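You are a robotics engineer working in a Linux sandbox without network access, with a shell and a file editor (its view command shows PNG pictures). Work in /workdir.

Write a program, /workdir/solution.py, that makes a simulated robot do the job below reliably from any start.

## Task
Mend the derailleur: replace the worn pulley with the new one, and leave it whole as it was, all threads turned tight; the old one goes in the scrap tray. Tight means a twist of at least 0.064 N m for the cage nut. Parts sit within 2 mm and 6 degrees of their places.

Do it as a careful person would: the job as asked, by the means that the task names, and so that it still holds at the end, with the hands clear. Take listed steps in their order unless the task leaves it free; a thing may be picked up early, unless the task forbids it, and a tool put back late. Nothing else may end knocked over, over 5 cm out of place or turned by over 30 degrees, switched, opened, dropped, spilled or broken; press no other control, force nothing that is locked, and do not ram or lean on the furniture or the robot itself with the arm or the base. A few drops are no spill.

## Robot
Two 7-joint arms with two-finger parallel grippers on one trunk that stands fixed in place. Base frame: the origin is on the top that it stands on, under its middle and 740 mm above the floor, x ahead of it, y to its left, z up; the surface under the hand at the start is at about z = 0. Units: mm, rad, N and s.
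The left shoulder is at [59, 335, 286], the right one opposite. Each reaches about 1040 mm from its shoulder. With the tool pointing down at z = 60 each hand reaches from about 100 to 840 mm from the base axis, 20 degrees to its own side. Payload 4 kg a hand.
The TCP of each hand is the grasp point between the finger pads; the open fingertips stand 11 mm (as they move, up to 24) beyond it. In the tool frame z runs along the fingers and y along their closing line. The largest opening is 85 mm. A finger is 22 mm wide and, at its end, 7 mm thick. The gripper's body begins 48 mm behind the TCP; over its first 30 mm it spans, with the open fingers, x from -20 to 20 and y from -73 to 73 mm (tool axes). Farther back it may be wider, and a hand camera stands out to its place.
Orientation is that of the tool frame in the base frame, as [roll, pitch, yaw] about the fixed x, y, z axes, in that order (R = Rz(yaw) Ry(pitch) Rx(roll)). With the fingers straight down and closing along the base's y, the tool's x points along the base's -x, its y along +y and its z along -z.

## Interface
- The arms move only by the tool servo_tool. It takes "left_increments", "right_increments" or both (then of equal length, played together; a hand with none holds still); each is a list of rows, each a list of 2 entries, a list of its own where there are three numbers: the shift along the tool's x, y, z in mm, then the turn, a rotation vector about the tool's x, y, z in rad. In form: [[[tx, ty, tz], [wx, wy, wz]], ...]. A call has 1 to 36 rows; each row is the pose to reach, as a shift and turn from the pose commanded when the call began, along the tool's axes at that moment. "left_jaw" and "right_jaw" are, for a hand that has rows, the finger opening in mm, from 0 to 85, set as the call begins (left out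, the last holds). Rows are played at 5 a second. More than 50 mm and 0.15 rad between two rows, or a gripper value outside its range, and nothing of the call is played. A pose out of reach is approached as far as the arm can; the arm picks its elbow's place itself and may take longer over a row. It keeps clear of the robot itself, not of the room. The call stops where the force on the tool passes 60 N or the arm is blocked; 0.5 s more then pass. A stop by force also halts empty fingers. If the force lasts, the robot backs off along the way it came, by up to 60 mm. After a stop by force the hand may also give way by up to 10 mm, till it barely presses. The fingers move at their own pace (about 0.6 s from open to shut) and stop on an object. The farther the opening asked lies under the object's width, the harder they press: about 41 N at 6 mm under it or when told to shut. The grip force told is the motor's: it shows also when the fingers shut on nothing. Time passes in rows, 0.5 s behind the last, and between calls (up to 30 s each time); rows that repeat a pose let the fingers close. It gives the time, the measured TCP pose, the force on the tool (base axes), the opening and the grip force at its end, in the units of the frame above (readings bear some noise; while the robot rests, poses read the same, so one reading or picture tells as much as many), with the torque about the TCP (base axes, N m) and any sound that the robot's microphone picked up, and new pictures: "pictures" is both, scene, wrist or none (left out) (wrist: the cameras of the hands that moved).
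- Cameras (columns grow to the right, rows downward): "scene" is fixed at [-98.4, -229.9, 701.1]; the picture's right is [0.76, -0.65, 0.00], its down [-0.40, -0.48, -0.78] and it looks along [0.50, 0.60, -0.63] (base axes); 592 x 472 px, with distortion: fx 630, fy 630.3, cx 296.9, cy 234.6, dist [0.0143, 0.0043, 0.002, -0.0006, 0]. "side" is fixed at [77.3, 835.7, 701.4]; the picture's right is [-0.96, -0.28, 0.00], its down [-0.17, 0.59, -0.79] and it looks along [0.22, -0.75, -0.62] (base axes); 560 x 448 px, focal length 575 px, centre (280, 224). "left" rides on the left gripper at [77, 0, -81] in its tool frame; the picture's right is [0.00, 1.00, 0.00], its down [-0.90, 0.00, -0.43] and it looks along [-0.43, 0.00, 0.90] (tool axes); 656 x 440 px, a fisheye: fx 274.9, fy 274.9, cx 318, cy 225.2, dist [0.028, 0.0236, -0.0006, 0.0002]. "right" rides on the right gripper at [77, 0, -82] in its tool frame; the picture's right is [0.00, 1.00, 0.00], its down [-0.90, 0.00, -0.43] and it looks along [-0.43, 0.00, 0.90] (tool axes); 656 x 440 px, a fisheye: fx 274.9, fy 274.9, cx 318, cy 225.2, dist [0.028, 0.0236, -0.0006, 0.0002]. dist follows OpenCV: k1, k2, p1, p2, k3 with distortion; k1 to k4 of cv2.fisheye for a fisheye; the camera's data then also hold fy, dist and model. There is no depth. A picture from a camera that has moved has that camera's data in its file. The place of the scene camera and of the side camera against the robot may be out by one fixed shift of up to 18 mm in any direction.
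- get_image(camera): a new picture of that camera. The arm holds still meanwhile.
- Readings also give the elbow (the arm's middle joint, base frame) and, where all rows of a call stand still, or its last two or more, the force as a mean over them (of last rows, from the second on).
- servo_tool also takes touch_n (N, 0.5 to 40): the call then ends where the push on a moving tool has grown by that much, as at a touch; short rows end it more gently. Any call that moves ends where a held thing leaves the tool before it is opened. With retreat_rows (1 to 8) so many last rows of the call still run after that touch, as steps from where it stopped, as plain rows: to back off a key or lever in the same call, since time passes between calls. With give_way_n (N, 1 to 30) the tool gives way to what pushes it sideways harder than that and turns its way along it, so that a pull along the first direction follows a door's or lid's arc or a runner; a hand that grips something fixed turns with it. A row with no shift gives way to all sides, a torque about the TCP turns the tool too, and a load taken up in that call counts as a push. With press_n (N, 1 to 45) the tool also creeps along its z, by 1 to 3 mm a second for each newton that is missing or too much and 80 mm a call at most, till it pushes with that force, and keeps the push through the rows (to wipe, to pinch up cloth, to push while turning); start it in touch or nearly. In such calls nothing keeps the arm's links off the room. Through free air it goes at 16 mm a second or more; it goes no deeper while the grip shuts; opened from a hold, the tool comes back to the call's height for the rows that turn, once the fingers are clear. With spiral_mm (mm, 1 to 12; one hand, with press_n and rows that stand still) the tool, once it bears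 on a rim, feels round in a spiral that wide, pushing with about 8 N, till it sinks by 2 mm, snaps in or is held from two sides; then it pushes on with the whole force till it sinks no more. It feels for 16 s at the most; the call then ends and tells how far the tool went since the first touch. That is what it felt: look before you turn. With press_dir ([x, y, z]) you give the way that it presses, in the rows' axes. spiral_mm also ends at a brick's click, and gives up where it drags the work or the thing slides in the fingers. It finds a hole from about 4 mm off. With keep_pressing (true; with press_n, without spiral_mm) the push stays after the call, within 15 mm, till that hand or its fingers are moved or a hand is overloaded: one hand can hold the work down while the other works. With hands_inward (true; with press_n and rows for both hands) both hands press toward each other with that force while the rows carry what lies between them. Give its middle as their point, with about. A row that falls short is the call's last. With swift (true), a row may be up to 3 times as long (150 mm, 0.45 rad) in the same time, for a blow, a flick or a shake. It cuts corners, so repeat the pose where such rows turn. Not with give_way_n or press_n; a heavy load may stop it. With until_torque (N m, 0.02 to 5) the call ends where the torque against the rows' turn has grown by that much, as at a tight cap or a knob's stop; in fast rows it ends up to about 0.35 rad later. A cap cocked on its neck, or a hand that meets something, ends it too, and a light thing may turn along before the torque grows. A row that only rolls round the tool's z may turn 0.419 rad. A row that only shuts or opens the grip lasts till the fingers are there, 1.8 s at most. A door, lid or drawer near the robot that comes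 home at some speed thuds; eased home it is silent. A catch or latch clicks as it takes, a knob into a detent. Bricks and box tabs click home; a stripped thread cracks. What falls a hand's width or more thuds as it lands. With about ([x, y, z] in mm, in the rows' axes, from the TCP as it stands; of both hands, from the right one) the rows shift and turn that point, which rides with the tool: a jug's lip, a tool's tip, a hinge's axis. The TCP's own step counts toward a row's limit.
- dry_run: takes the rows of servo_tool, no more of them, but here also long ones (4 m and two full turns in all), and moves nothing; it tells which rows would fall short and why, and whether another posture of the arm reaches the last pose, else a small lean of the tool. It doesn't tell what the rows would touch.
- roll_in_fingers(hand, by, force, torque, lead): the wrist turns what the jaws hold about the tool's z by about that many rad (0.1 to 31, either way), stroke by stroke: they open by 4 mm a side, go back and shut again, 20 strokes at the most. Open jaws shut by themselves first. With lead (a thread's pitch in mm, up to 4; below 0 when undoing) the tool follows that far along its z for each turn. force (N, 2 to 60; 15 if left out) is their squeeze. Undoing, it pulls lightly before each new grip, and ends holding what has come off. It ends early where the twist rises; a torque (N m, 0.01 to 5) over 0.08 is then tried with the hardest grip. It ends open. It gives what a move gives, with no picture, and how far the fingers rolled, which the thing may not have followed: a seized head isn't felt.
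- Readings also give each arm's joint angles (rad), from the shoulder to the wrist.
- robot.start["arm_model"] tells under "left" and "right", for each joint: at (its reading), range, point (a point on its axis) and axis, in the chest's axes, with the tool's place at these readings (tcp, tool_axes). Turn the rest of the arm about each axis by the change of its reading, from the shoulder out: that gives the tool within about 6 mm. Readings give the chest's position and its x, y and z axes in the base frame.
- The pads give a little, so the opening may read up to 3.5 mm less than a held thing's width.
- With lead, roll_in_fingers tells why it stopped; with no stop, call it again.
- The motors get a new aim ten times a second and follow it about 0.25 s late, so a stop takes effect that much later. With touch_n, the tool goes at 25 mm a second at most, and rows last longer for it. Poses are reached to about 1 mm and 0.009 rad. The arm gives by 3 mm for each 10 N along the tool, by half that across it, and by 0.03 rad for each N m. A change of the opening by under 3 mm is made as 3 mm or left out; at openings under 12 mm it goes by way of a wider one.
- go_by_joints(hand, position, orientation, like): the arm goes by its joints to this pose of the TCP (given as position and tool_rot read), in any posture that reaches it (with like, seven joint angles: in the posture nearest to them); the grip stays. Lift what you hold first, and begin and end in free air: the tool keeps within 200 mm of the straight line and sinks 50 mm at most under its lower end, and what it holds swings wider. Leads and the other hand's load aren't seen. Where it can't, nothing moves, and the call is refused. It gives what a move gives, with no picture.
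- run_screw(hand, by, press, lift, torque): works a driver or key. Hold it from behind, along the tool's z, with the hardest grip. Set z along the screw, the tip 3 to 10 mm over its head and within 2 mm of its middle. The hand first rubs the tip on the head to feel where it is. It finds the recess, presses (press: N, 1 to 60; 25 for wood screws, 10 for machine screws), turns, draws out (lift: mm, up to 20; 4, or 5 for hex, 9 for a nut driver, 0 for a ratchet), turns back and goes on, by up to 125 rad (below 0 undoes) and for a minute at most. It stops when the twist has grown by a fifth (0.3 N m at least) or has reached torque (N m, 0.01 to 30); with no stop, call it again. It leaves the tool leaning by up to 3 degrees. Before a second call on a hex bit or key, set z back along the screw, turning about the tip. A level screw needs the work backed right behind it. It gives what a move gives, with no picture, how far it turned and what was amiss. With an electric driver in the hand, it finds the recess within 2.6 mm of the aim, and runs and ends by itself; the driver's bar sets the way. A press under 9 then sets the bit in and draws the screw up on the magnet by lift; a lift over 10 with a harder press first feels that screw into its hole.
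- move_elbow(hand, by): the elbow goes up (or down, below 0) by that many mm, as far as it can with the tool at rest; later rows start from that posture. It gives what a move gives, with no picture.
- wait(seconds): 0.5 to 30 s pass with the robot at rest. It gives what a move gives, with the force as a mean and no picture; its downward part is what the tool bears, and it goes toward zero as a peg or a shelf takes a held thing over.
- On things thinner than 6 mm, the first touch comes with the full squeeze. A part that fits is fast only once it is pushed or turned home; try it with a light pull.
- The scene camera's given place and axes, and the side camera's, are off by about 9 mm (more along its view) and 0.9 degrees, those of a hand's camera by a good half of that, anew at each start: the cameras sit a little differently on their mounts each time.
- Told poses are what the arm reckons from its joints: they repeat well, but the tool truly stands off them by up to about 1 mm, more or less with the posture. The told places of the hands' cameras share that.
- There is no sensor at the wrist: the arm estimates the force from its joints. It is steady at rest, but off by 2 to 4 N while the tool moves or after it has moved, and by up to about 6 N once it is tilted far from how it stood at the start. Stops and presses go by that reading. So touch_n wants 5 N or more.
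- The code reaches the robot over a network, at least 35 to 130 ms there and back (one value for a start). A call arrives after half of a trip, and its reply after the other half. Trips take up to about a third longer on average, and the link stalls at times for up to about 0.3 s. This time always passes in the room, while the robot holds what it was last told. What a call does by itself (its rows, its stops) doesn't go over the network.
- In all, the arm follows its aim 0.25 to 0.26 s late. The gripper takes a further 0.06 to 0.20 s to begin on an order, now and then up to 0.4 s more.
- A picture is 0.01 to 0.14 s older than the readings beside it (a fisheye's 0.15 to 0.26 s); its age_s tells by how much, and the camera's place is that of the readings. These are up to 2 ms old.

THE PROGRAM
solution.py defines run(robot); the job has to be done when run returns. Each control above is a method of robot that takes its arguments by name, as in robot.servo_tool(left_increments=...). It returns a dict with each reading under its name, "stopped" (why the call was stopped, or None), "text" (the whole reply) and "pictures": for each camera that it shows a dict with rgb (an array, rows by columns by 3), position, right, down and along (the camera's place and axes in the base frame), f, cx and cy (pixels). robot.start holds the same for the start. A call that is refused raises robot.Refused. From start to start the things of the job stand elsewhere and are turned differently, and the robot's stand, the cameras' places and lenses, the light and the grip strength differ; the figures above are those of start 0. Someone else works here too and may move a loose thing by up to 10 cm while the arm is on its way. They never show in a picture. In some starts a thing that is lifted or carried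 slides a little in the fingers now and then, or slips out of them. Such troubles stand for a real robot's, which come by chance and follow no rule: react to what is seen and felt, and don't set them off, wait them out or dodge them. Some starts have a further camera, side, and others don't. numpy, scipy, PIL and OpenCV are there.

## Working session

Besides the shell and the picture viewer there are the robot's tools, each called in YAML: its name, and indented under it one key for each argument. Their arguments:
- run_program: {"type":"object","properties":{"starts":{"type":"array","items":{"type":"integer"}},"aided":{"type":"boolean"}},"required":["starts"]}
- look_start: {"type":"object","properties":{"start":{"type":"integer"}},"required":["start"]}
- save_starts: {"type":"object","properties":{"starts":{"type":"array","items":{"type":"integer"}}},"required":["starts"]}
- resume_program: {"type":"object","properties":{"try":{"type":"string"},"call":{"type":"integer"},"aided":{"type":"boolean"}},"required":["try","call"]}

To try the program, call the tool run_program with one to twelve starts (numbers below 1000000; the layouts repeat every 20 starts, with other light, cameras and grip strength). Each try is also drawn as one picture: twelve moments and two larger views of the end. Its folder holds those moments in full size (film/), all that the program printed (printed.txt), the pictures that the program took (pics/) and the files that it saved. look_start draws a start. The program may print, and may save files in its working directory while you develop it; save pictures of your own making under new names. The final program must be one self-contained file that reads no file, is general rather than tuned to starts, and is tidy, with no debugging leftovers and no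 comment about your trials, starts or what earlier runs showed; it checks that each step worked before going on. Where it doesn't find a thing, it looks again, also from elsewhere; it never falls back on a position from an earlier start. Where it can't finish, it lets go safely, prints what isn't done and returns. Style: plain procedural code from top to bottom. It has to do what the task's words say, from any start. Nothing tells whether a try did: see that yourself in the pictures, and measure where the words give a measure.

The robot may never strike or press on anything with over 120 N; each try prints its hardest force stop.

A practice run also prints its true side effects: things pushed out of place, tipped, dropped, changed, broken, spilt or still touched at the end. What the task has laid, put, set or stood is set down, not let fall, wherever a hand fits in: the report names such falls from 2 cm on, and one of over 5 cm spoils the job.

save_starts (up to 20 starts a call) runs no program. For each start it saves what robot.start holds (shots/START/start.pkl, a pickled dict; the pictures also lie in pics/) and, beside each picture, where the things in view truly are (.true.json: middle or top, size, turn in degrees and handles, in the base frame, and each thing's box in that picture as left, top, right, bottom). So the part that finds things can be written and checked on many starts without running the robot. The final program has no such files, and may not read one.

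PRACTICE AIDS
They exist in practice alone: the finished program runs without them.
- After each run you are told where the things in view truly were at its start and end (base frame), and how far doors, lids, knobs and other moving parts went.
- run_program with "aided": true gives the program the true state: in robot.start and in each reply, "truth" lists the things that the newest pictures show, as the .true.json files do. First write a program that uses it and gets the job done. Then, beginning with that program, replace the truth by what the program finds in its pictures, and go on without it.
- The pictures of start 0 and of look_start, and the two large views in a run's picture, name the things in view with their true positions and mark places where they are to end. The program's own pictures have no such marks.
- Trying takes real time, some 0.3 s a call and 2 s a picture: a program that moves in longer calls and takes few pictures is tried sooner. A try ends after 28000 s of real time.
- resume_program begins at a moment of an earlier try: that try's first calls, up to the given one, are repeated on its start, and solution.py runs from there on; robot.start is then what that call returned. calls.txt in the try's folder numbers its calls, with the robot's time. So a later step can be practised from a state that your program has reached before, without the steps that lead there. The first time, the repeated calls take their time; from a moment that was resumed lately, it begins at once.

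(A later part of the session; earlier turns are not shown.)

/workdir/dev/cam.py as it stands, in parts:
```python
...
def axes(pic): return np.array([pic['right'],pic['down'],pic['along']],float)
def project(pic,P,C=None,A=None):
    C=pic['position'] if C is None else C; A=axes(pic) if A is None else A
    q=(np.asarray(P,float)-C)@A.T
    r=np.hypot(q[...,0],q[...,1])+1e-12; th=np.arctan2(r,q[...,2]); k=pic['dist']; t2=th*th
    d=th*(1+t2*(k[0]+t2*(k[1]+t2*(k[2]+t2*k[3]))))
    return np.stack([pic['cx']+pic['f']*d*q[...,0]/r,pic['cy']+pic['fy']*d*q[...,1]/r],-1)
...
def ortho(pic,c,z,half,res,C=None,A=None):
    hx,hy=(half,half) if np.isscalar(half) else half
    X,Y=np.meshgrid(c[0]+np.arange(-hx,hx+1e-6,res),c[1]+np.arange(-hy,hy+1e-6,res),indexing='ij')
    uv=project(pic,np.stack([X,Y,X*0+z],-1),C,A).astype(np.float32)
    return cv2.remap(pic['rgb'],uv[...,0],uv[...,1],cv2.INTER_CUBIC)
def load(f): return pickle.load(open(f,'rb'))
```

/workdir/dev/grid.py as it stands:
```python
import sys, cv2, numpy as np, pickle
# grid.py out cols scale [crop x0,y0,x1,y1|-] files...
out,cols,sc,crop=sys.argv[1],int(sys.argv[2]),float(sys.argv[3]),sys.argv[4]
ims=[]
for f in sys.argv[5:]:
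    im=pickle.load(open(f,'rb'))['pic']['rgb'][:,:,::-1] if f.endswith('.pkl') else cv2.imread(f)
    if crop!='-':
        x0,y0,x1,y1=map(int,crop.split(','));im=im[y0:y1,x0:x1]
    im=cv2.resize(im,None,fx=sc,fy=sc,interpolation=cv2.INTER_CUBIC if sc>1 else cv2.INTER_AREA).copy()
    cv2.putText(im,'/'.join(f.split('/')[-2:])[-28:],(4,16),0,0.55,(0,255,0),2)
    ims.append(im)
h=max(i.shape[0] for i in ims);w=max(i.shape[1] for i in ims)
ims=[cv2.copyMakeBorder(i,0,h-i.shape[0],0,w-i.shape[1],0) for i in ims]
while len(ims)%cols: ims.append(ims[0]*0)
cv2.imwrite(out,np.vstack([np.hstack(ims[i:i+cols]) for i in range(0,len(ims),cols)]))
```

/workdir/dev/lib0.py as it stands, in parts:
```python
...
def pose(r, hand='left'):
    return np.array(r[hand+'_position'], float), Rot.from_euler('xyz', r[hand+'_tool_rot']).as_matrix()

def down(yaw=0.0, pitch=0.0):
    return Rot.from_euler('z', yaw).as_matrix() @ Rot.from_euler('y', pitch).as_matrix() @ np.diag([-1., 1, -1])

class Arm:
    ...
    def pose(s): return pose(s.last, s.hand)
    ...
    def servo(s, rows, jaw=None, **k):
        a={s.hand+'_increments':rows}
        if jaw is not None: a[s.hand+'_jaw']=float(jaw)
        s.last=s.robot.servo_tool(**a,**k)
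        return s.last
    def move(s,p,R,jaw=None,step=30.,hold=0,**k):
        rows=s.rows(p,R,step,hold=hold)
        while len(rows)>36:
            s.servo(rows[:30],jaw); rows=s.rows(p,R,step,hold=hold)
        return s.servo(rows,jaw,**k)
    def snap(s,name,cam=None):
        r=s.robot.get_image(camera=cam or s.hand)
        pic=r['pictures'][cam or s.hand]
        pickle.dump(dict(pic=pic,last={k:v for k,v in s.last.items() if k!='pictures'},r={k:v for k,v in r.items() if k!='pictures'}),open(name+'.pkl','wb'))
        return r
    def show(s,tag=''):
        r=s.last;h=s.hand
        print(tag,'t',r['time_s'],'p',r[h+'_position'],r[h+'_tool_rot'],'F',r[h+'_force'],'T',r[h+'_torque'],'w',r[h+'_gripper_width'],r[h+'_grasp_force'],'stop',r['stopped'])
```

View /workdir/dev/o1.png

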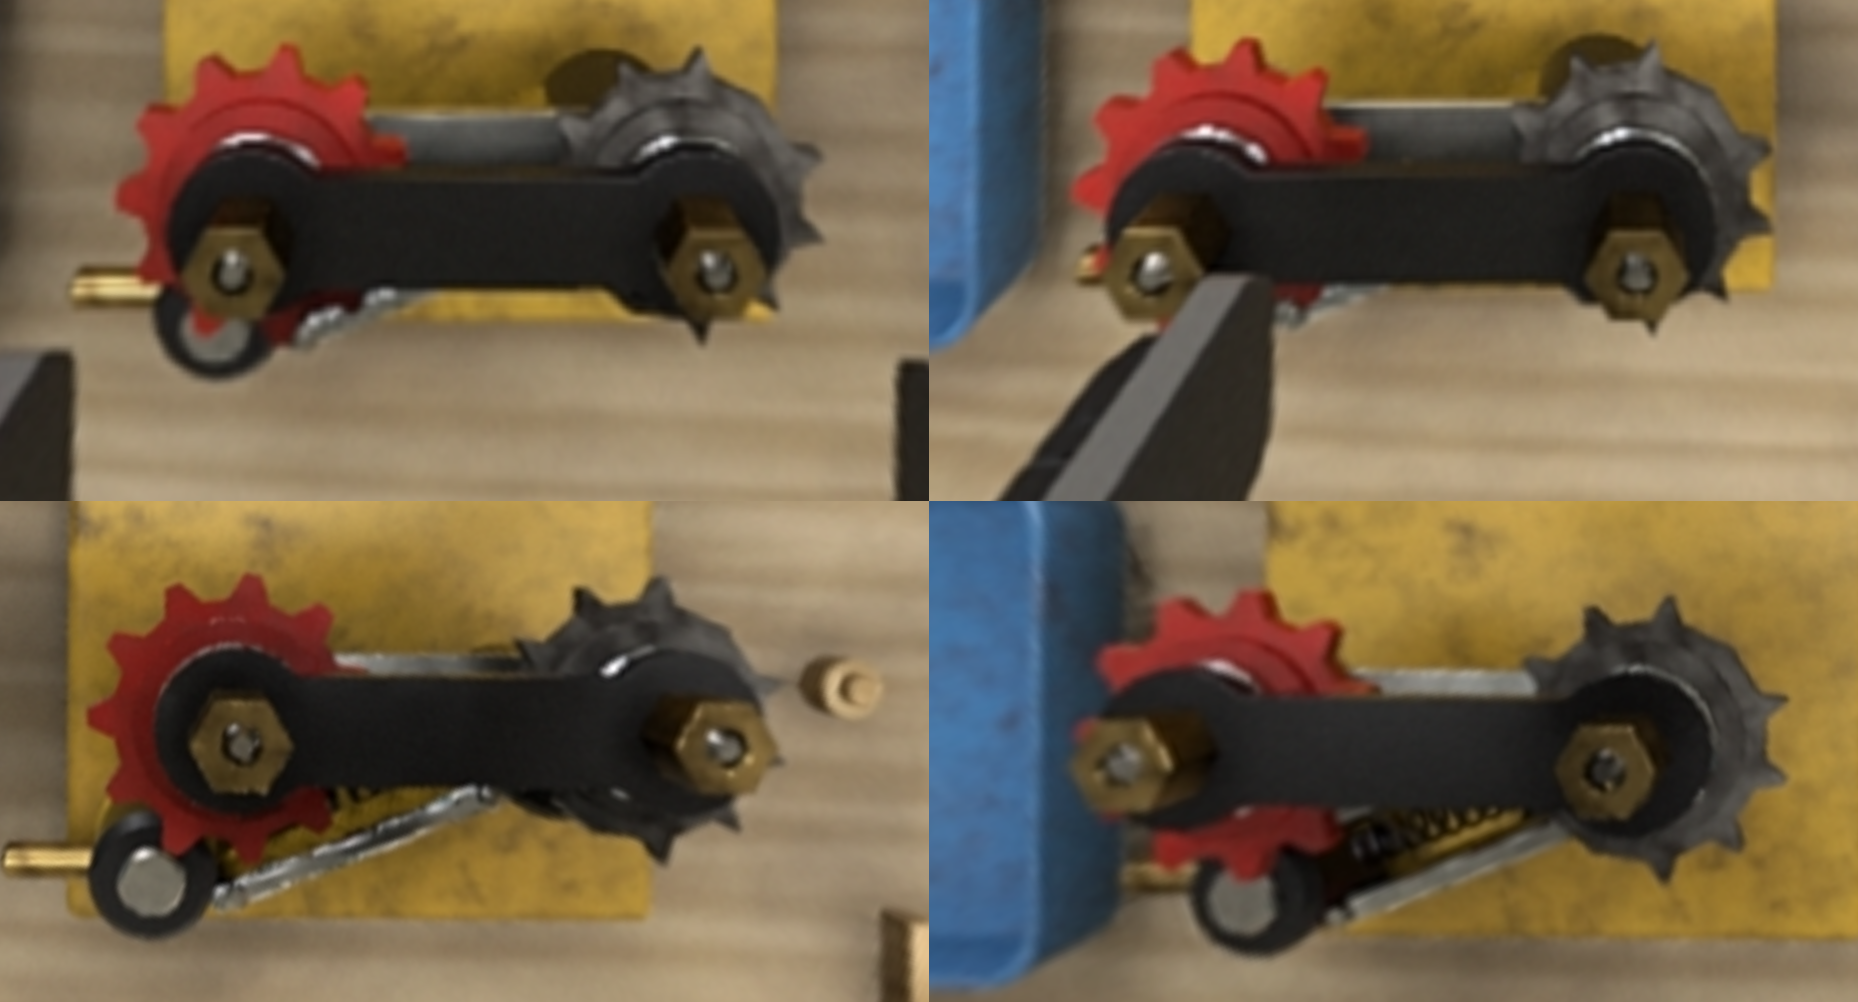

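View /workdir/dev/o2.png

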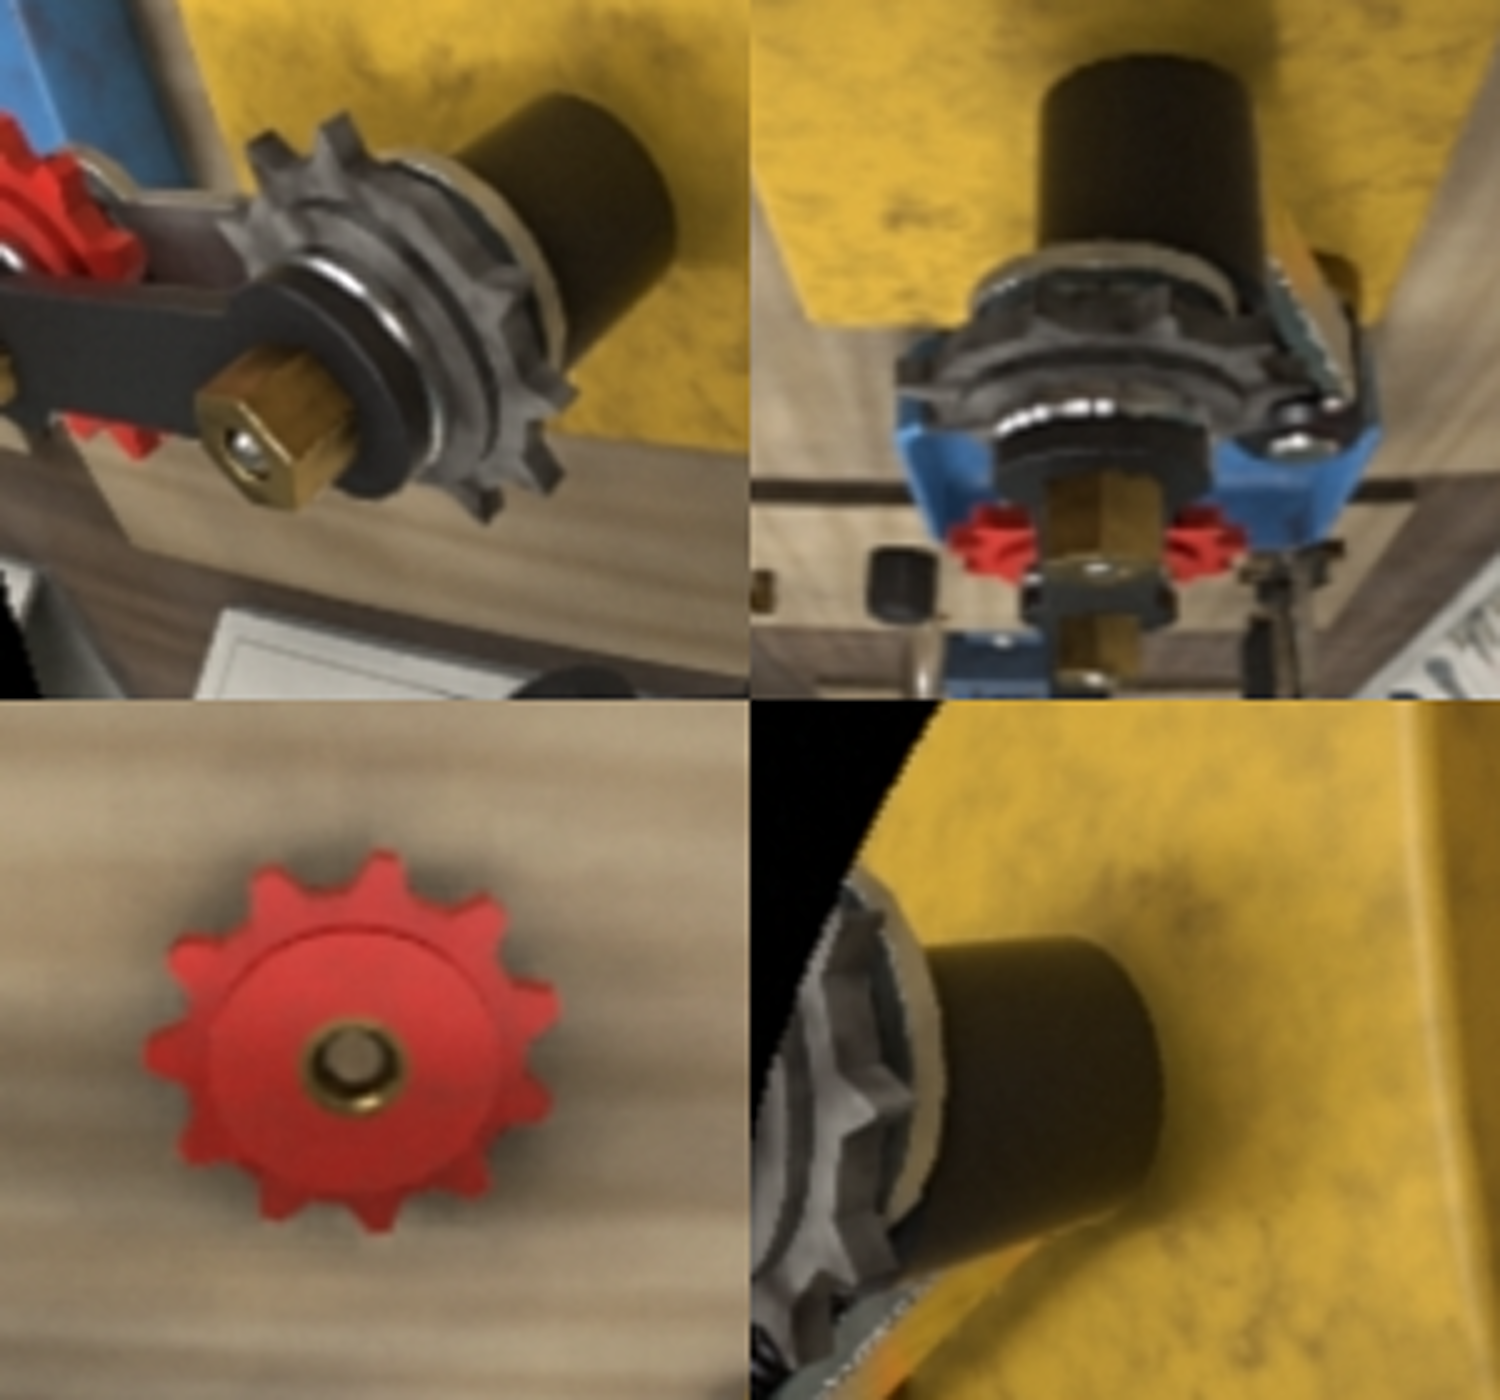

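```bash
cd /workdir; cat >> dev/lib0.py <<'E'
    def exact(s,p,R,n=3,tol=0.12,**k):
        s.move(p,R,**k)
        for i in range(n):
            q,Q=s.pose()
            if np.linalg.norm(q-p)<tol and np.linalg.norm(Rot.from_matrix(Q.T@R).as_rotvec())<0.002: break
            s.move(p,R)
        return s.last
    def say(s,r=None):
        r=r or s.last
        print('   TEXT:',' | '.join(l for l in r['text'].split('\n') if not l.startswith(('right_','chest','left_pos','left_tool','left_elbow','time_s','left_force','left_torque','left_grip','left_grasp','truth'))))
    def truth(s,name='t',keys=('nut','plate','shield','pulley','stand','tray')):
        r=s.snap(name)
        print('   TRUTH:',[(t['name'],t.get('centre',t.get('top')),t['yaw'],t.get('tilt')) for t in r.get('truth',[]) if any(k in t['name'] for k in keys) and 'end plate' not in t['name'] and 'block' not in t['name']])
E
cat dev/lib0.py > solution.py; cat >> solution.py <<'E'

def run(robot):
    A=Arm(robot); Y=-np.pi/2
    A.move([315,300,220],down(Y)); A.show('a')
    for i in range(2):
        A.last=robot.wait(seconds=0.5); A.show('wait')
    for i in range(4):
        A.move([315,300,220],down(Y)); A.show('corr')
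    for i in range(6):
        A.servo([[[0.2,0,0],[0,0,0]]]); A.show('x+.2')
    for i in range(6):
        A.servo([[[-0.2,0,0],[0,0,0]]]); A.show('x-.2')
    for i in range(4):
        A.servo([[[0,0.2,0],[0,0,0]]]); A.show('y+.2')
    # touch plate with shut fingers
    A.exact([315,300,128],down(Y),jaw=0,hold=4); A.show('above'); A.snap('shut')
    A.servo([[[0,0,i*1.0],[0,0,0]] for i in range(1,16)],touch_n=6); A.show('touch'); A.say()
    A.last=robot.wait(seconds=0.5); A.show('wait')
    A.servo([[[0,0,0],[0,0,0]]]*2); A.show('still')
    A.exact([315,300,140],down(Y),jaw=22); A.show('up')
    A.exact([315,332,140],down(Y)); A.show('over'); A.snap('over')
    A.exact([315,332,120.5],down(Y),step=8); A.show('at'); A.snap('at')
    A.last=robot.roll_in_fingers(hand='left',by=-3.14,lead=-0.8,force=30); A.show('roll'); A.say(); A.truth('r1')
    A.last=robot.roll_in_fingers(hand='left',by=-6.28,lead=-0.8,force=15); A.show('roll'); A.say(); A.truth('r2')
    print(A.last.keys())
E
```

```text
(no output)
```

run_program:
  starts: [0]
  aided: true

```text
start 0: the program ran to its end; ended at 103 s after 49 calls; force stops 0; side effects: none; picture: runs/003_start0/film.png
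truly, at the start (base frame, mm): dust shield middle [315.0, 332.0, 88.0], turned -90.0 degrees; pulley middle [205.0, 180.0, 21.0], turned -90.0 degrees; dust shield middle [315.0, 268.0, 88.0], turned -90.0 degrees; pulley middle [315.0, 268.0, 82.0], turned -90.0 degrees; outer cage plate middle [315.0, 300.0, 92.0], turned -90.0 degrees; cage nut middle [315.0, 332.0, 98.0], turned -90.0 degrees; cage nut middle [315.0, 268.0, 98.0], turned -90.0 degrees; worn pulley middle [315.0, 332.0, 82.0], turned -90.0 degrees; scrap tray top [325.0, 142.0, 13.0], turned -90.0 degrees; pedal cage frame middle [385.0, -5.0, 65.0], turned -90.0 degrees; tread block middle [390.0, -102.0, 53.0], turned -90.0 degrees; tread block middle [310.0, -102.0, 53.0], turned -90.0 degrees; outer end plate middle [315.0, -5.0, 20.0], turned -90.0 degrees; derailleur leaflet middle [560.0, 312.0, 133.0], turned -90.0 degrees; chrome barrel middle [245.0, -102.0, 52.0], turned -90.0 degrees; black dust cap middle [248.0, -5.0, 22.0], turned -90.0 degrees
truly, at the end (base frame, mm): dust shield middle [315.0, 332.0, 88.0], turned -90.0 degrees; pulley middle [205.0, 180.0, 21.0], turned -90.0 degrees; dust shield middle [315.0, 268.0, 88.0], turned -90.0 degrees; pulley middle [315.0, 268.0, 82.0], turned -90.0 degrees; outer cage plate middle [315.0, 300.0, 92.0], turned -90.0 degrees; cage nut middle [315.0, 332.0, 100.0], turned 90.0 degrees; cage nut middle [315.0, 268.0, 98.0], turned -90.0 degrees; worn pulley middle [315.0, 332.0, 82.0], turned -90.0 degrees; scrap tray top [325.0, 142.0, 13.0], turned -90.0 degrees; derailleur stand middle [315.0, 296.0, 56.0], turned -90.0 degrees; derailleur board middle [300.0, 300.0, 11.0], turned -90.0 degrees; scrap tray middle [325.0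, 142.0, 22.0], turned -90.0 degrees; derailleur leaflet middle [560.0, 312.0, 133.0], turned -90.0 degrees; pedal cage frame middle [385.0, -5.0, 65.0], turned -90.0 degrees; tread block middle [390.0, -102.0, 53.0], turned -90.0 degrees; tread block middle [310.0, -102.0, 53.0], turned -90.0 degrees
[-0.09, -0.15, 0.13] w 0.0 30.4 stop None
up t 32.7 p [315.3, 299.7, 139.6] [-3.137, 0.002, 1.573] F [-0.9, 1.4, -0.6] T [-0.17, -0.12, 0.05] w 22.0 0.1 stop None
over t 36.0 p [315.2, 332.2, 140.2] [-3.138, 0.002, 1.565] F [-0.4, 0.4, 0.2] T [-0.03, -0.17, 0.11] w 22.0 0.0 stop None
at t 39.4 p [314.8, 332.5, 120.4] [-3.134, 0.005, 1.566] F [0.2, 0.2, -0.9] T [-0.08, 0.01, -0.01] w 22.0 0.0 stop None
roll t 64.4 p [314.2, 332.0, 120.1] [-3.138, 0.01, 1.567] F [-1.1, 0.3, -0.5] T [-0.1, -0.24, 0.09] w 19.2 0.2 stop None
   TEXT: left_mean force: [-1.08, 0.28, -0.44] | left_joint angles: [0.559, 0.243, 0.696, 2.391, -0.298, 0.588, -1.19] | fingers rolled: -3.142 | strokes: 3
   TRUTH: [('dust shield', [315.0, 332.0, 88.0], -90.0, 0), ('pulley', [205.0, 180.0, 21.0], -90.0, 0), ('dust shield', [315.0, 268.0, 88.0], -90.0, 0), ('pulley', [315.0, 268.0, 82.0], -90.0, 0), ('outer cage plate', [315.0, 300.0, 92.0], -90.0, 0), ('cage nut', [315.0, 332.0, 99.0], 90.0, 0), ('cage nut', [315.0, 268.0, 98.0], -90.0, 0), ('worn pulley', [315.0, 332.0, 82.0], -90.0, 0), ('scrap tray', [325.0, 142.0, 13.0], -90.0, None), ('derailleur stand', [315.0, 296.0, 56.0], -90.0, 0), ('scrap tray', [325.0, 142.0, 22.0], -90.0, 0)]
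roll t 103.1 p [314.5, 332.1, 121.4] [-3.133, 0.016, 1.567] F [-0.4, 1.2, 0.1] T [-0.21, -0.1, 0.16] w 19.2 0.1 stop None
   TEXT: left_mean force: [-0.39, 1.17, 0.12] | left_joint angles: [0.55, 0.243, 0.695, 2.384, -0.302, 0.602, -1.183] | fingers rolled: -6.283 | strokes: 4
   TRUTH: [('dust shield', [315.0, 332.0, 88.0], -90.0, 0), ('pulley', [205.0, 180.0, 21.0], -90.0, 0), ('dust shield', [315.0, 268.0, 88.0], -90.0, 0), ('pulley', [315.0, 268.0, 82.0], -90.0, 0), ('outer cage plate', [315.0, 300.0, 92.0], -90.0, 0), ('cage nut', [315.0, 332.0, 100.0], 90.0, 0), ('cage nut', [315.0, 268.0, 98.0], -90.0, 0), ('worn pulley', [315.0, 332.0, 82.0], -90.0, 0), ('scrap tray', [325.0, 142.0, 13.0], -90.0, None), ('derailleur stand', [315.0, 296.0, 56.0], -90.0, 0), ('scrap tray', [325.0, 142.0, 22.0], -90.0, 0)]
dict_keys(['stopped', 'text', 'time_s', 'left_position', 'left_tool_rot', 'left_force', 'left_mean force', 'left_torque', 'left_gripper_width', 'left_grasp_force', 'left_joint angles', 'left_elbow', 'right_position', 'right_tool_rot', 'right_force', 'right_mean force', 'right_torque', 'right_gripper_width', 'right_grasp_force', 'right_joint angles', 'right_elbow', 'chest position', 'chest axes', 'fingers rolled', 'strokes', 'truth', 'pictures'])
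```

```bash
cd /workdir; head -32 runs/003_start0/printed.txt | cut -c1-220; R=runs/003_start0; python3 dev/grid.py dev/o1.png 2 3 170,170,470,380 $R/{shut,over,at,r2}.pkl
```

```text
a t 3.2 p [314.5, 299.4, 219.4] [3.138, -0.004, 1.564] F [-0.1, 1.3, -0.6] T [-0.15, 0.06, -0.01] w 85.2 0.2 stop None
wait t 4.2 p [314.8, 299.9, 219.7] [3.138, -0.001, 1.569] F [-0.1, 1.4, -0.7] T [-0.16, 0.06, -0.02] w 85.2 0.1 stop None
wait t 5.2 p [314.8, 300.2, 219.6] [3.138, -0.001, 1.569] F [-0.1, 1.4, -0.7] T [-0.17, 0.06, -0.01] w 85.2 0.0 stop None
corr t 6.0 p [315.6, 299.7, 220.7] [-3.14, 0.005, 1.569] F [-0.8, 1.1, -0.9] T [-0.21, -0.14, 0.11] w 85.2 0.1 stop None
corr t 6.7 p [314.9, 300.2, 219.6] [-3.138, -0.007, 1.569] F [-0.6, 1.1, -0.5] T [-0.23, -0.15, 0.13] w 85.2 0.0 stop None
corr t 7.5 p [314.8, 299.7, 220.5] [3.138, -0.002, 1.578] F [-0.6, 0.8, -0.5] T [-0.3, -0.17, -0.01] w 85.2 0.1 stop None
corr t 8.2 p [315.2, 300.0, 219.5] [-3.14, 0.005, 1.569] F [-1.2, 1.1, -0.7] T [-0.21, -0.16, 0.12] w 85.2 0.1 stop None
x+.2 t 8.9 p [315.1, 299.9, 219.6] [-3.14, 0.005, 1.569] F [-1.1, 1.1, -0.7] T [-0.21, -0.15, 0.12] w 85.2 0.1 stop None
x+.2 t 9.7 p [315.1, 299.9, 219.6] [-3.14, 0.005, 1.569] F [-1.1, 1.1, -0.8] T [-0.21, -0.15, 0.12] w 85.2 0.1 stop None
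x+.2 t 10.4 p [315.1, 299.9, 219.6] [-3.14, 0.005, 1.569] F [-1.1, 1.1, -0.8] T [-0.21, -0.16, 0.12] w 85.2 0.0 stop None
x+.2 t 11.2 p [315.0, 301.4, 219.5] [-3.14, 0.005, 1.569] F [-0.8, 0.4, -0.6] T [-0.11, -0.14, 0.16] w 85.2 0.0 stop None
x+.2 t 11.9 p [315.0, 301.3, 219.6] [-3.14, 0.005, 1.569] F [-0.8, 0.4, -0.6] T [-0.1, -0.13, 0.16] w 85.2 0.2 stop None
x+.2 t 12.6 p [315.0, 301.3, 219.5] [-3.14, 0.005, 1.569] F [-0.8, 0.4, -0.6] T [-0.1, -0.14, 0.15] w 85.2 0.1 stop None
x-.2 t 13.4 p [315.0, 301.3, 219.5] [-3.14, 0.005, 1.569] F [-0.8, 0.4, -0.6] T [-0.1, -0.13, 0.15] w 85.2 0.1 stop None
x-.2 t 14.1 p [315.0, 301.3, 219.6] [-3.14, 0.005, 1.569] F [-0.8, 0.4, -0.6] T [-0.11, -0.14, 0.16] w 85.2 0.0 stop None
x-.2 t 14.8 p [315.0, 301.3, 219.6] [-3.14, 0.005, 1.569] F [-0.8, 0.4, -0.6] T [-0.11, -0.14, 0.16] w 85.2 0.2 stop None
x-.2 t 15.6 p [314.3, 300.5, 219.5] [-3.14, 0.005, 1.569] F [-0.7, 0.6, -0.5] T [-0.06, -0.12, 0.07] w 85.2 0.0 stop None
x-.2 t 16.3 p [315.0, 300.0, 219.5] [-3.14, 0.005, 1.567] F [-1.0, 0.6, -0.8] T [-0.12, -0.13, 0.13] w 85.2 0.0 stop None
x-.2 t 17.1 p [314.8, 300.3, 219.6] [-3.14, 0.005, 1.569] F [-1.0, 0.5, -0.8] T [-0.12, -0.15, 0.15] w 85.2 0.2 stop None
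y+.2 t 17.8 p [314.8, 300.3, 219.6] [-3.14, 0.005, 1.569] F [-1.0, 0.6, -0.8] T [-0.13, -0.16, 0.14] w 85.2 0.0 stop None
y+.2 t 18.5 p [314.8, 300.3, 219.6] [-3.14, 0.005, 1.569] F [-0.9, 0.6, -0.8] T [-0.12, -0.15, 0.15] w 85.2 0.2 stop None
y+.2 t 19.3 p [315.6, 299.6, 219.6] [-3.14, 0.005, 1.569] F [-1.0, 0.7, -0.5] T [-0.08, -0.11, 0.13] w 85.2 0.1 stop None
y+.2 t 20.0 p [315.6, 299.7, 219.6] [-3.14, 0.005, 1.569] F [-1.0, 0.8, -0.5] T [-0.09, -0.1, 0.13] w 85.2 0.0 stop None
above t 24.4 p [315.0, 300.7, 128.4] [-3.139, -0.002, 1.567] F [-0.6, 1.4, -0.3] T [-0.18, -0.09, 0.1] w 0.0 32.9 stop None
touch t 27.8 p [314.5, 300.6, 117.0] [-3.139, -0.003, 1.567] F [-0.8, 0.8, -0.3] T [-0.1, -0.15, 0.13] w 0.0 31.3 stop stopped in row 14 (left hand): the force on the tool changed by as much as was asked; the commanded p
   TEXT: left_joint angles: [0.162, 0.225, 0.058, 2.374, -0.019, 0.545, -1.656] | left joints allow a turn about the tool's z of: [6.283, -2.618] | stopped in row 14 (left hand): the force on the tool changed by as much 
wait t 28.8 p [314.6, 300.5, 117.0] [-3.139, -0.003, 1.567] F [-0.8, 0.8, -0.4] T [-0.11, -0.17, 0.14] w 0.0 31.3 stop None
still t 29.8 p [314.6, 300.5, 117.0] [-3.139, -0.003, 1.567] F [-0.7, 0.8, -0.5] T [-0.09, -0.15, 0.13] w 0.0 30.4 stop None
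up t 32.7 p [315.3, 299.7, 139.6] [-3.137, 0.002, 1.573] F [-0.9, 1.4, -0.6] T [-0.17, -0.12, 0.05] w 22.0 0.1 stop None
over t 36.0 p [315.2, 332.2, 140.2] [-3.138, 0.002, 1.565] F [-0.4, 0.4, 0.2] T [-0.03, -0.17, 0.11] w 22.0 0.0 stop None
at t 39.4 p [314.8, 332.5, 120.4] [-3.134, 0.005, 1.566] F [0.2, 0.2, -0.9] T [-0.08, 0.01, -0.01] w 22.0 0.0 stop None
roll t 64.4 p [314.2, 332.0, 120.1] [-3.138, 0.01, 1.567] F [-1.1, 0.3, -0.5] T [-0.1, -0.24, 0.09] w 19.2 0.2 stop None
```

View /workdir/dev/o1.png

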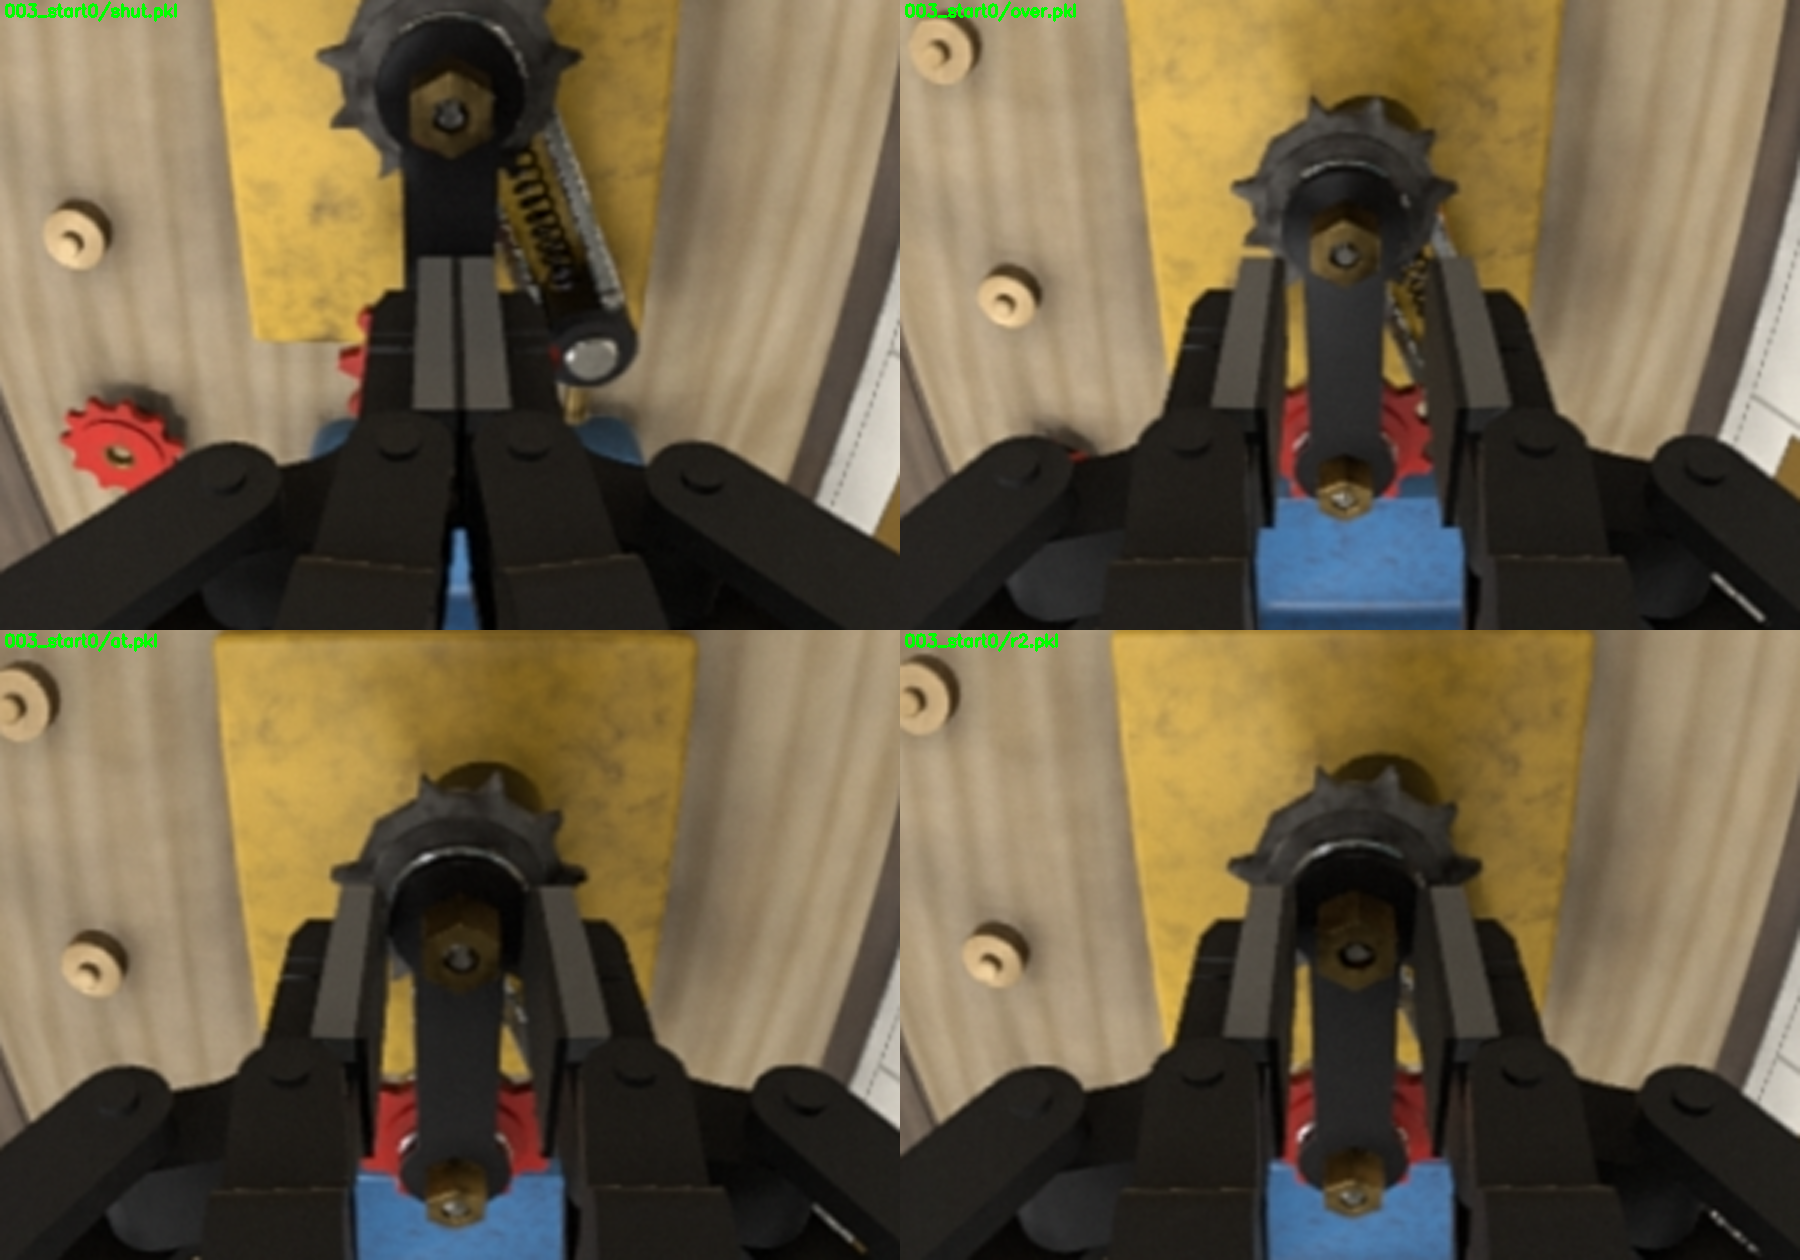

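```bash
cd /workdir; grep -A1 '^touch' runs/003_start0/printed.txt | tail -1; tail -3 runs/003_start0/calls.txt; cat dev/lib0.py > solution.py; cat >> solution.py <<'E'

def run(robot):
    A=Arm(robot); Y=-np.pi/2
    for i in range(8):
        A.last=robot.roll_in_fingers(hand='left',by=-6.28,lead=-0.8,force=15); A.show('roll'); A.say(); A.truth('r%d'%i,('nut',))
        if A.last['left_gripper_width']<15: break
    A.servo([[[0,0,-2.*i],[0,0,0]] for i in range(1,11)]); A.show('lift'); A.say(); A.truth('lift',('nut',))
E
```

```text
   TEXT: left_joint angles: [0.162, 0.225, 0.058, 2.374, -0.019, 0.545, -1.656] | left joints allow a turn about the tool's z of: [6.283, -2.618] | stopped in row 14 (left hand): the force on the tool changed by as much as was asked; the commanded pose now lies on the row's line, as far along as the tool got
47 64.4 s get_image
48 103.1 s roll_in_fingers
49 103.1 s get_image
```

resume_program:
  try: "003_start0"
  call: 49
  aided: true

```text
start 0: the program ran to its end; ended at 286 s after 12 calls; force stops 0; side effects: dr nut is still touched; picture: runs/004_start0/film.png
truly, at the start (base frame, mm): dust shield middle [315.0, 332.0, 88.0], turned -90.0 degrees; pulley middle [205.0, 180.0, 21.0], turned -90.0 degrees; dust shield middle [315.0, 268.0, 88.0], turned -90.0 degrees; pulley middle [315.0, 268.0, 82.0], turned -90.0 degrees; outer cage plate middle [315.0, 300.0, 92.0], turned -90.0 degrees; cage nut middle [315.0, 332.0, 98.0], turned -90.0 degrees; cage nut middle [315.0, 268.0, 98.0], turned -90.0 degrees; worn pulley middle [315.0, 332.0, 82.0], turned -90.0 degrees; scrap tray top [325.0, 142.0, 13.0], turned -90.0 degrees; pedal cage frame middle [385.0, -5.0, 65.0], turned -90.0 degrees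; tread block middle [390.0, -102.0, 53.0], turned -90.0 degrees; tread block middle [310.0, -102.0, 53.0], turned -90.0 degrees; outer end plate middle [315.0, -5.0, 20.0], turned -90.0 degrees; derailleur leaflet middle [560.0, 312.0, 133.0], turned -90.0 degrees; chrome barrel middle [245.0, -102.0, 52.0], turned -90.0 degrees; black dust cap middle [248.0, -5.0, 22.0], turned -90.0 degrees
truly, at the end (base frame, mm): dust shield middle [315.0, 332.0, 88.0], turned -90.0 degrees; pulley middle [205.0, 180.0, 21.0], turned -90.0 degrees; dust shield middle [315.0, 268.0, 88.0], turned -90.0 degrees; pulley middle [315.0, 268.0, 82.0], turned -90.0 degrees; outer cage plate middle [315.0, 300.0, 92.0], turned -90.0 degrees; cage nut middle [315.0, 333.0, 129.0], turned 49.0 degrees; cage nut middle [315.0, 268.0, 98.0], turned -90.0 degrees; worn pulley middle [315.0, 332.0, 82.0], turned -90.0 degrees; scrap tray top [325.0, 142.0, 13.0], turned -90.0 degrees; derailleur stand middle [315.0, 296.0, 56.0], turned -90.0 degrees; derailleur board middle [300.0, 300.0, 11.0], turned -90.0 degrees; scrap tray middle [325.0, 142.0, 22.0], turned -90.0 degrees; derailleur leaflet middle [560.0, 312.0, 133.0], turned -90.0 degrees; pedal cage frame middle [385.0, -5.0, 65.0], turned -90.0 degrees; tread block middle [390.0, -102.0, 53.0], turned -90.0 degrees; tread block middle [310.0, -102.0, 53.0], turned -90.0 degrees
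roll t 142.3 p [314.7, 332.5, 122.0] [-3.129, 0.017, 1.566] F [-0.1, 0.8, -0.4] T [-0.11, -0.08, 0.1] w 19.2 0.1 stop None
   TEXT: left_mean force: [-0.12, 0.89, -0.36] | left_joint angles: [0.545, 0.243, 0.693, 2.379, -0.298, 0.609, -1.183] | fingers rolled: -6.283 | strokes: 4
   TRUTH: [('cage nut', [315.0, 332.0, 100.0], 89.0, 0), ('cage nut', [315.0, 268.0, 98.0], -90.0, 0)]
roll t 181.2 p [314.7, 332.5, 122.2] [-3.129, 0.021, 1.564] F [0.5, 0.8, -0.6] T [-0.15, -0.03, 0.02] w 19.2 0.1 stop None
   TEXT: left_mean force: [0.49, 0.77, -0.59] | left_joint angles: [0.539, 0.243, 0.689, 2.379, -0.302, 0.613, -1.175] | fingers rolled: -6.283 | strokes: 4
   TRUTH: [('cage nut', [315.0, 332.0, 101.0], 89.0, 0), ('cage nut', [315.0, 268.0, 98.0], -90.0, 0)]
roll t 220.0 p [314.5, 332.1, 122.9] [-3.126, 0.021, 1.559] F [-1.1, 1.2, -0.5] T [-0.26, -0.13, 0.01] w 19.2 0.1 stop None
   TEXT: left_mean force: [-1.11, 1.22, -0.5] | left_joint angles: [0.536, 0.241, 0.686, 2.374, -0.297, 0.62, -1.176] | fingers rolled: -6.283 | strokes: 4
   TRUTH: [('cage nut', [315.0, 332.0, 102.0], 89.0, 0), ('cage nut', [315.0, 268.0, 98.0], -90.0, 0)]
roll t 259.1 p [314.7, 332.2, 124.1] [-3.124, 0.019, 1.552] F [-1.1, 0.8, -0.4] T [-0.17, -0.34, 0.03] w 19.2 0.0 stop None
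   TEXT: left_mean force: [-1.16, 0.78, -0.43] | left_joint angles: [0.539, 0.239, 0.686, 2.37, -0.288, 0.625, -1.182] | fingers rolled: -6.283 | strokes: 4
   TRUTH: [('cage nut', [315.0, 332.0, 103.0], 89.0, 0), ('cage nut', [315.0, 268.0, 98.0], -90.0, 0)]
roll t 283.6 p [315.6, 333.3, 129.0] [3.141, -0.023, -2.286] F [-1.3, 1.3, -0.6] T [-0.33, -0.22, -0.09] w 12.0 40.6 stop it has come off its thread and is still held
   TEXT: left_joint angles: [1.047, 0.571, 1.534, 2.374, -0.752, 0.927, -2.99] | fingers rolled: -5.585 | strokes: 3 | stopped: it has come off its thread and is still held
   TRUTH: [('cage nut', [315.0, 333.0, 108.0], 49.0, 3), ('cage nut', [315.0, 268.0, 98.0], -90.0, 0)]
lift t 286.2 p [315.4, 333.1, 149.6] [3.141, -0.023, -2.288] F [-1.0, 1.4, 0.8] T [-0.21, -0.21, 0.09] w 12.0 40.9 stop None
   TEXT: left_joint angles: [1.1, 0.742, 1.785, 2.34, -0.801, 1.171, -2.834] | left joints allow a turn about the tool's z of: [6.283, -0.349]
   TRUTH: [('cage nut', [315.0, 333.0, 129.0], 49.0, 3), ('cage nut', [315.0, 268.0, 98.0], -90.0, 0)]
```

```bash
cd /workdir/dev; cat > fit0.py <<'E'
from cam import *
from scipy.optimize import least_squares
from scipy.spatial.transform import Rotation as Rot
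from scipy import ndimage as ndi
def ring(r,c=(0,0),n=None):
    n=n or max(12,int(2*np.pi*r/1.0)); a=np.arange(n)*2*np.pi/n; N=np.c_[np.cos(a),np.sin(a)]
    return np.c_[N*r+c,N]
def poly(V,step=1.0,trim=0.6):
    out=[]
    for a,b in zip(V,np.roll(V,-1,0)):
        L=np.linalg.norm(b-a); t=(b-a)/L; n=max(1,int((L-2*trim)/step)+1)
        for s in (np.linspace(trim,L-trim,n) if n>1 else [L/2]): out.append([*(a+t*s),t[1],-t[0]])
    return np.array(out)
def hexa(af):
    a=np.arange(6)*np.pi/3; return poly(np.c_[np.cos(a),np.sin(a)]*af/np.sqrt(3))
def turn(S,a):
    M=np.array([[np.cos(a),np.sin(a)],[-np.sin(a),np.cos(a)]]); return np.c_[S[:,:2]@M,S[:,2:]@M]
def fit(pic,S,c,z,search,yaws=(0,),res=0.25,C=None,A=None,scale=False):
    half=np.ceil(np.abs(S[:,:2]).max()*1.2+search+3)
    im=ortho(pic,c,z,half,res,C,A); I=np.sqrt(im.astype(np.float32)+4)
    gx=ndi.gaussian_filter(I,(1.2,1.2,0),order=(1,0,0))/res; gy=ndi.gaussian_filter(I,(1.2,1.2,0),order=(0,1,0))/res
    xx,xy,yy=(gx*gx).sum(2),(gx*gy).sum(2),(gy*gy).sum(2)
    maps=[]
    for k in range(16):
        a=k*np.pi/16; n=np.sqrt(np.maximum(xx*np.cos(a)**2+2*xy*np.cos(a)*np.sin(a)+yy*np.sin(a)**2,0)); t=np.sqrt(np.maximum(xx+yy-n*n,0))
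        r=np.maximum(n-t,0); maps.append(r/(r+1.0))
    m=int(search/res); o=int(round(half/res)); best=(-1,)
    for y in yaws:
        T=turn(S,y); acc=np.zeros((2*m+1,2*m+1),np.float32)
        for (i,j),k in zip(np.round(T[:,:2]/res).astype(int)+o,np.round(np.arctan2(T[:,3],T[:,2])/np.pi*16).astype(int)%16):
            acc+=maps[k][i-m:i+m+1,j-m:j+m+1]
        i,j=np.unravel_index(acc.argmax(),acc.shape)
        if acc[i,j]/len(T)>best[0]: best=(acc[i,j]/len(T),(i-m)*res,(j-m)*res,y)
    sc,x,y,a=best; s=np.arange(-4,4.1,0.5)*res; k=1.
    for it in range(4):
        T=turn(S,a); T[:,:2]*=k; P=(T[:,None,:2]+[x,y]+T[:,None,2:]*s[None,:,None]+half)/res
        g=[ndi.map_coordinates(M,[P[...,0],P[...,1]],order=1) for M in (xx,xy,yy)]
        nx,ny=T[:,2:3],T[:,3:4]; r=np.sqrt(np.maximum(g[0]*nx*nx+2*g[1]*nx*ny+g[2]*ny*ny,0))
        j=np.clip(r.argmax(1),1,len(s)-2); i=np.arange(len(T)); l,mid,h=r[i,j-1],r[i,j],r[i,j+1]
        ok=(mid>=l)&(mid>=h); d=s[j]+np.where(ok,0.5*(l-h)/np.minimum(l-2*mid+h,-1e-6),0)*(s[1]-s[0])
        J=np.c_[T[:,2:],T[:,0]*T[:,3]-T[:,1]*T[:,2],(T[:,:2]*T[:,2:]).sum(1)*scale]; w0=ok*mid/(mid+1); u=np.zeros(4)
        for _ in range(5):
            w=w0/(1+((d-J@u)/0.25)**2); u=np.linalg.solve((J.T*w)@J+1e-3*np.eye(4),J.T@(w*d))
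        x+=u[0];y+=u[1];a+=u[2];k*=1+u[3]
    T=turn(S,a); T[:,:2]*=k
    return dict(p=np.array([c[0]+x,c[1]+y,z]),yaw=a,score=sc,k=k,im=im,pts=(T[:,:2]+[x,y]+half)/res)
def draw(f,size=200):
    k=size/f['im'].shape[0]; im=cv2.resize(f['im'][:,:,::-1],(size,size),interpolation=cv2.INTER_CUBIC).copy()
    for i,j in f['pts']: cv2.circle(im,(int((j+.5)*k),int((i+.5)*k)),0,(0,255,0),-1)
    cv2.putText(im,'%.2f'%f['score'],(2,14),0,0.5,(255,255,0),1); return im
def tool(d):
    r=d['last']; return np.array(r['left_position']),Rot.from_euler('xyz',r['left_tool_rot']).as_matrix()
def corrected(pic,h):
    A=axes(pic); return pic['position']+h[:3]@A, Rot.from_rotvec(h[3:6]).as_matrix()@A
E
python3 - <<'E'
from fit0 import *
R='../runs/002_start0/'
D={n:load(R+n+'.pkl') for n in 'abcdefghij'}
nut=np.vstack([hexa(12),ring(2.8)]); pul=np.vstack([ring(15),ring(5.5)])
obs=[];ims=[]
for n in 'bcde':
    for P in [(315,332,102.6),(315,268,102.6)]:
        f=fit(D[n]['pic'],nut,P,P[2],7,scale=True); obs.append((n,P,project(D[n]['pic'],f['p']))); ims.append(draw(f)); print(n,f['p'].round(2),f['k'].round(3),f['score'])
for n in 'bcdj':
    P=(205,180,25); f=fit(D[n]['pic'],pul,P,P[2],7,scale=True); obs.append((n,P,project(D[n]['pic'],f['p']))); ims.append(draw(f)); print(n,f['p'].round(2),f['k'].round(3),f['score'])
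def res(h):
    return np.concatenate([project(D[n]['pic'],np.array(P)+h[6:9],*corrected(D[n]['pic'],h))-uv for n,P,uv in obs]+[h[:3]/30,h[3:6]*10,h[6:9]/3])
s=least_squares(res,np.zeros(9),loss='soft_l1',f_scale=0.5); print(s.x.round(4),res(s.x).round(1))
np.save('h0.npy',s.x)
cv2.imwrite('o1.png',np.vstack([np.hstack(ims[i:i+6]) for i in (0,6)]))
pic=D['a']['pic']
o=[ortho(D[n]['pic'],(300,400),17,(150,130),0.4,*corrected(D[n]['pic'],s.x)) for n in 'gi']
cv2.imwrite('o2.png',np.hstack(o)[:,:,::-1])
E
```

```text
b [312.79 332.95 102.6 ] 0.99 0.4503472
b [319.51 265.59 102.6 ] 0.995 0.47507402
c [312.42 333.84 102.6 ] 1.011 0.5293951
c [312.07 270.78 102.6 ] 1.004 0.48856428
d [312.52 330.85 102.6 ] 0.992 0.50008786
d [311.99 268.19 102.6 ] 0.989 0.51742226
e [315.64 332.55 102.6 ] 0.991 0.49324465
e [314.91 269.34 102.6 ] 1.01 0.39874834
b [204.16 181.97  25.  ] 1.018 0.42281505
c [204.38 183.49  25.  ] 1.018 0.46935803
d [198. 173.  25.] 1.0 0.0
j [203.7  180.89  25.  ] 1.017 0.47099113
[ 2.5739e+00 -3.6250e+00 -1.3600e-02  3.0800e-02  3.3700e-02 -4.0000e-04
 -1.1334e+00 -1.0804e+00 -1.2580e-01] [  0.3   0.3   6.  -10.7  -2.5   1.3  -0.3   1.1   1.1  -0.1  -3.6  -0.1
  -1.3   1.1   1.6  -0.4   0.6  -1.5  -0.4  -0.3  -0.4   1.1   0.6  -1.4
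   0.1  -0.1  -0.    0.3   0.3  -0.   -0.4  -0.4  -0. ]
```

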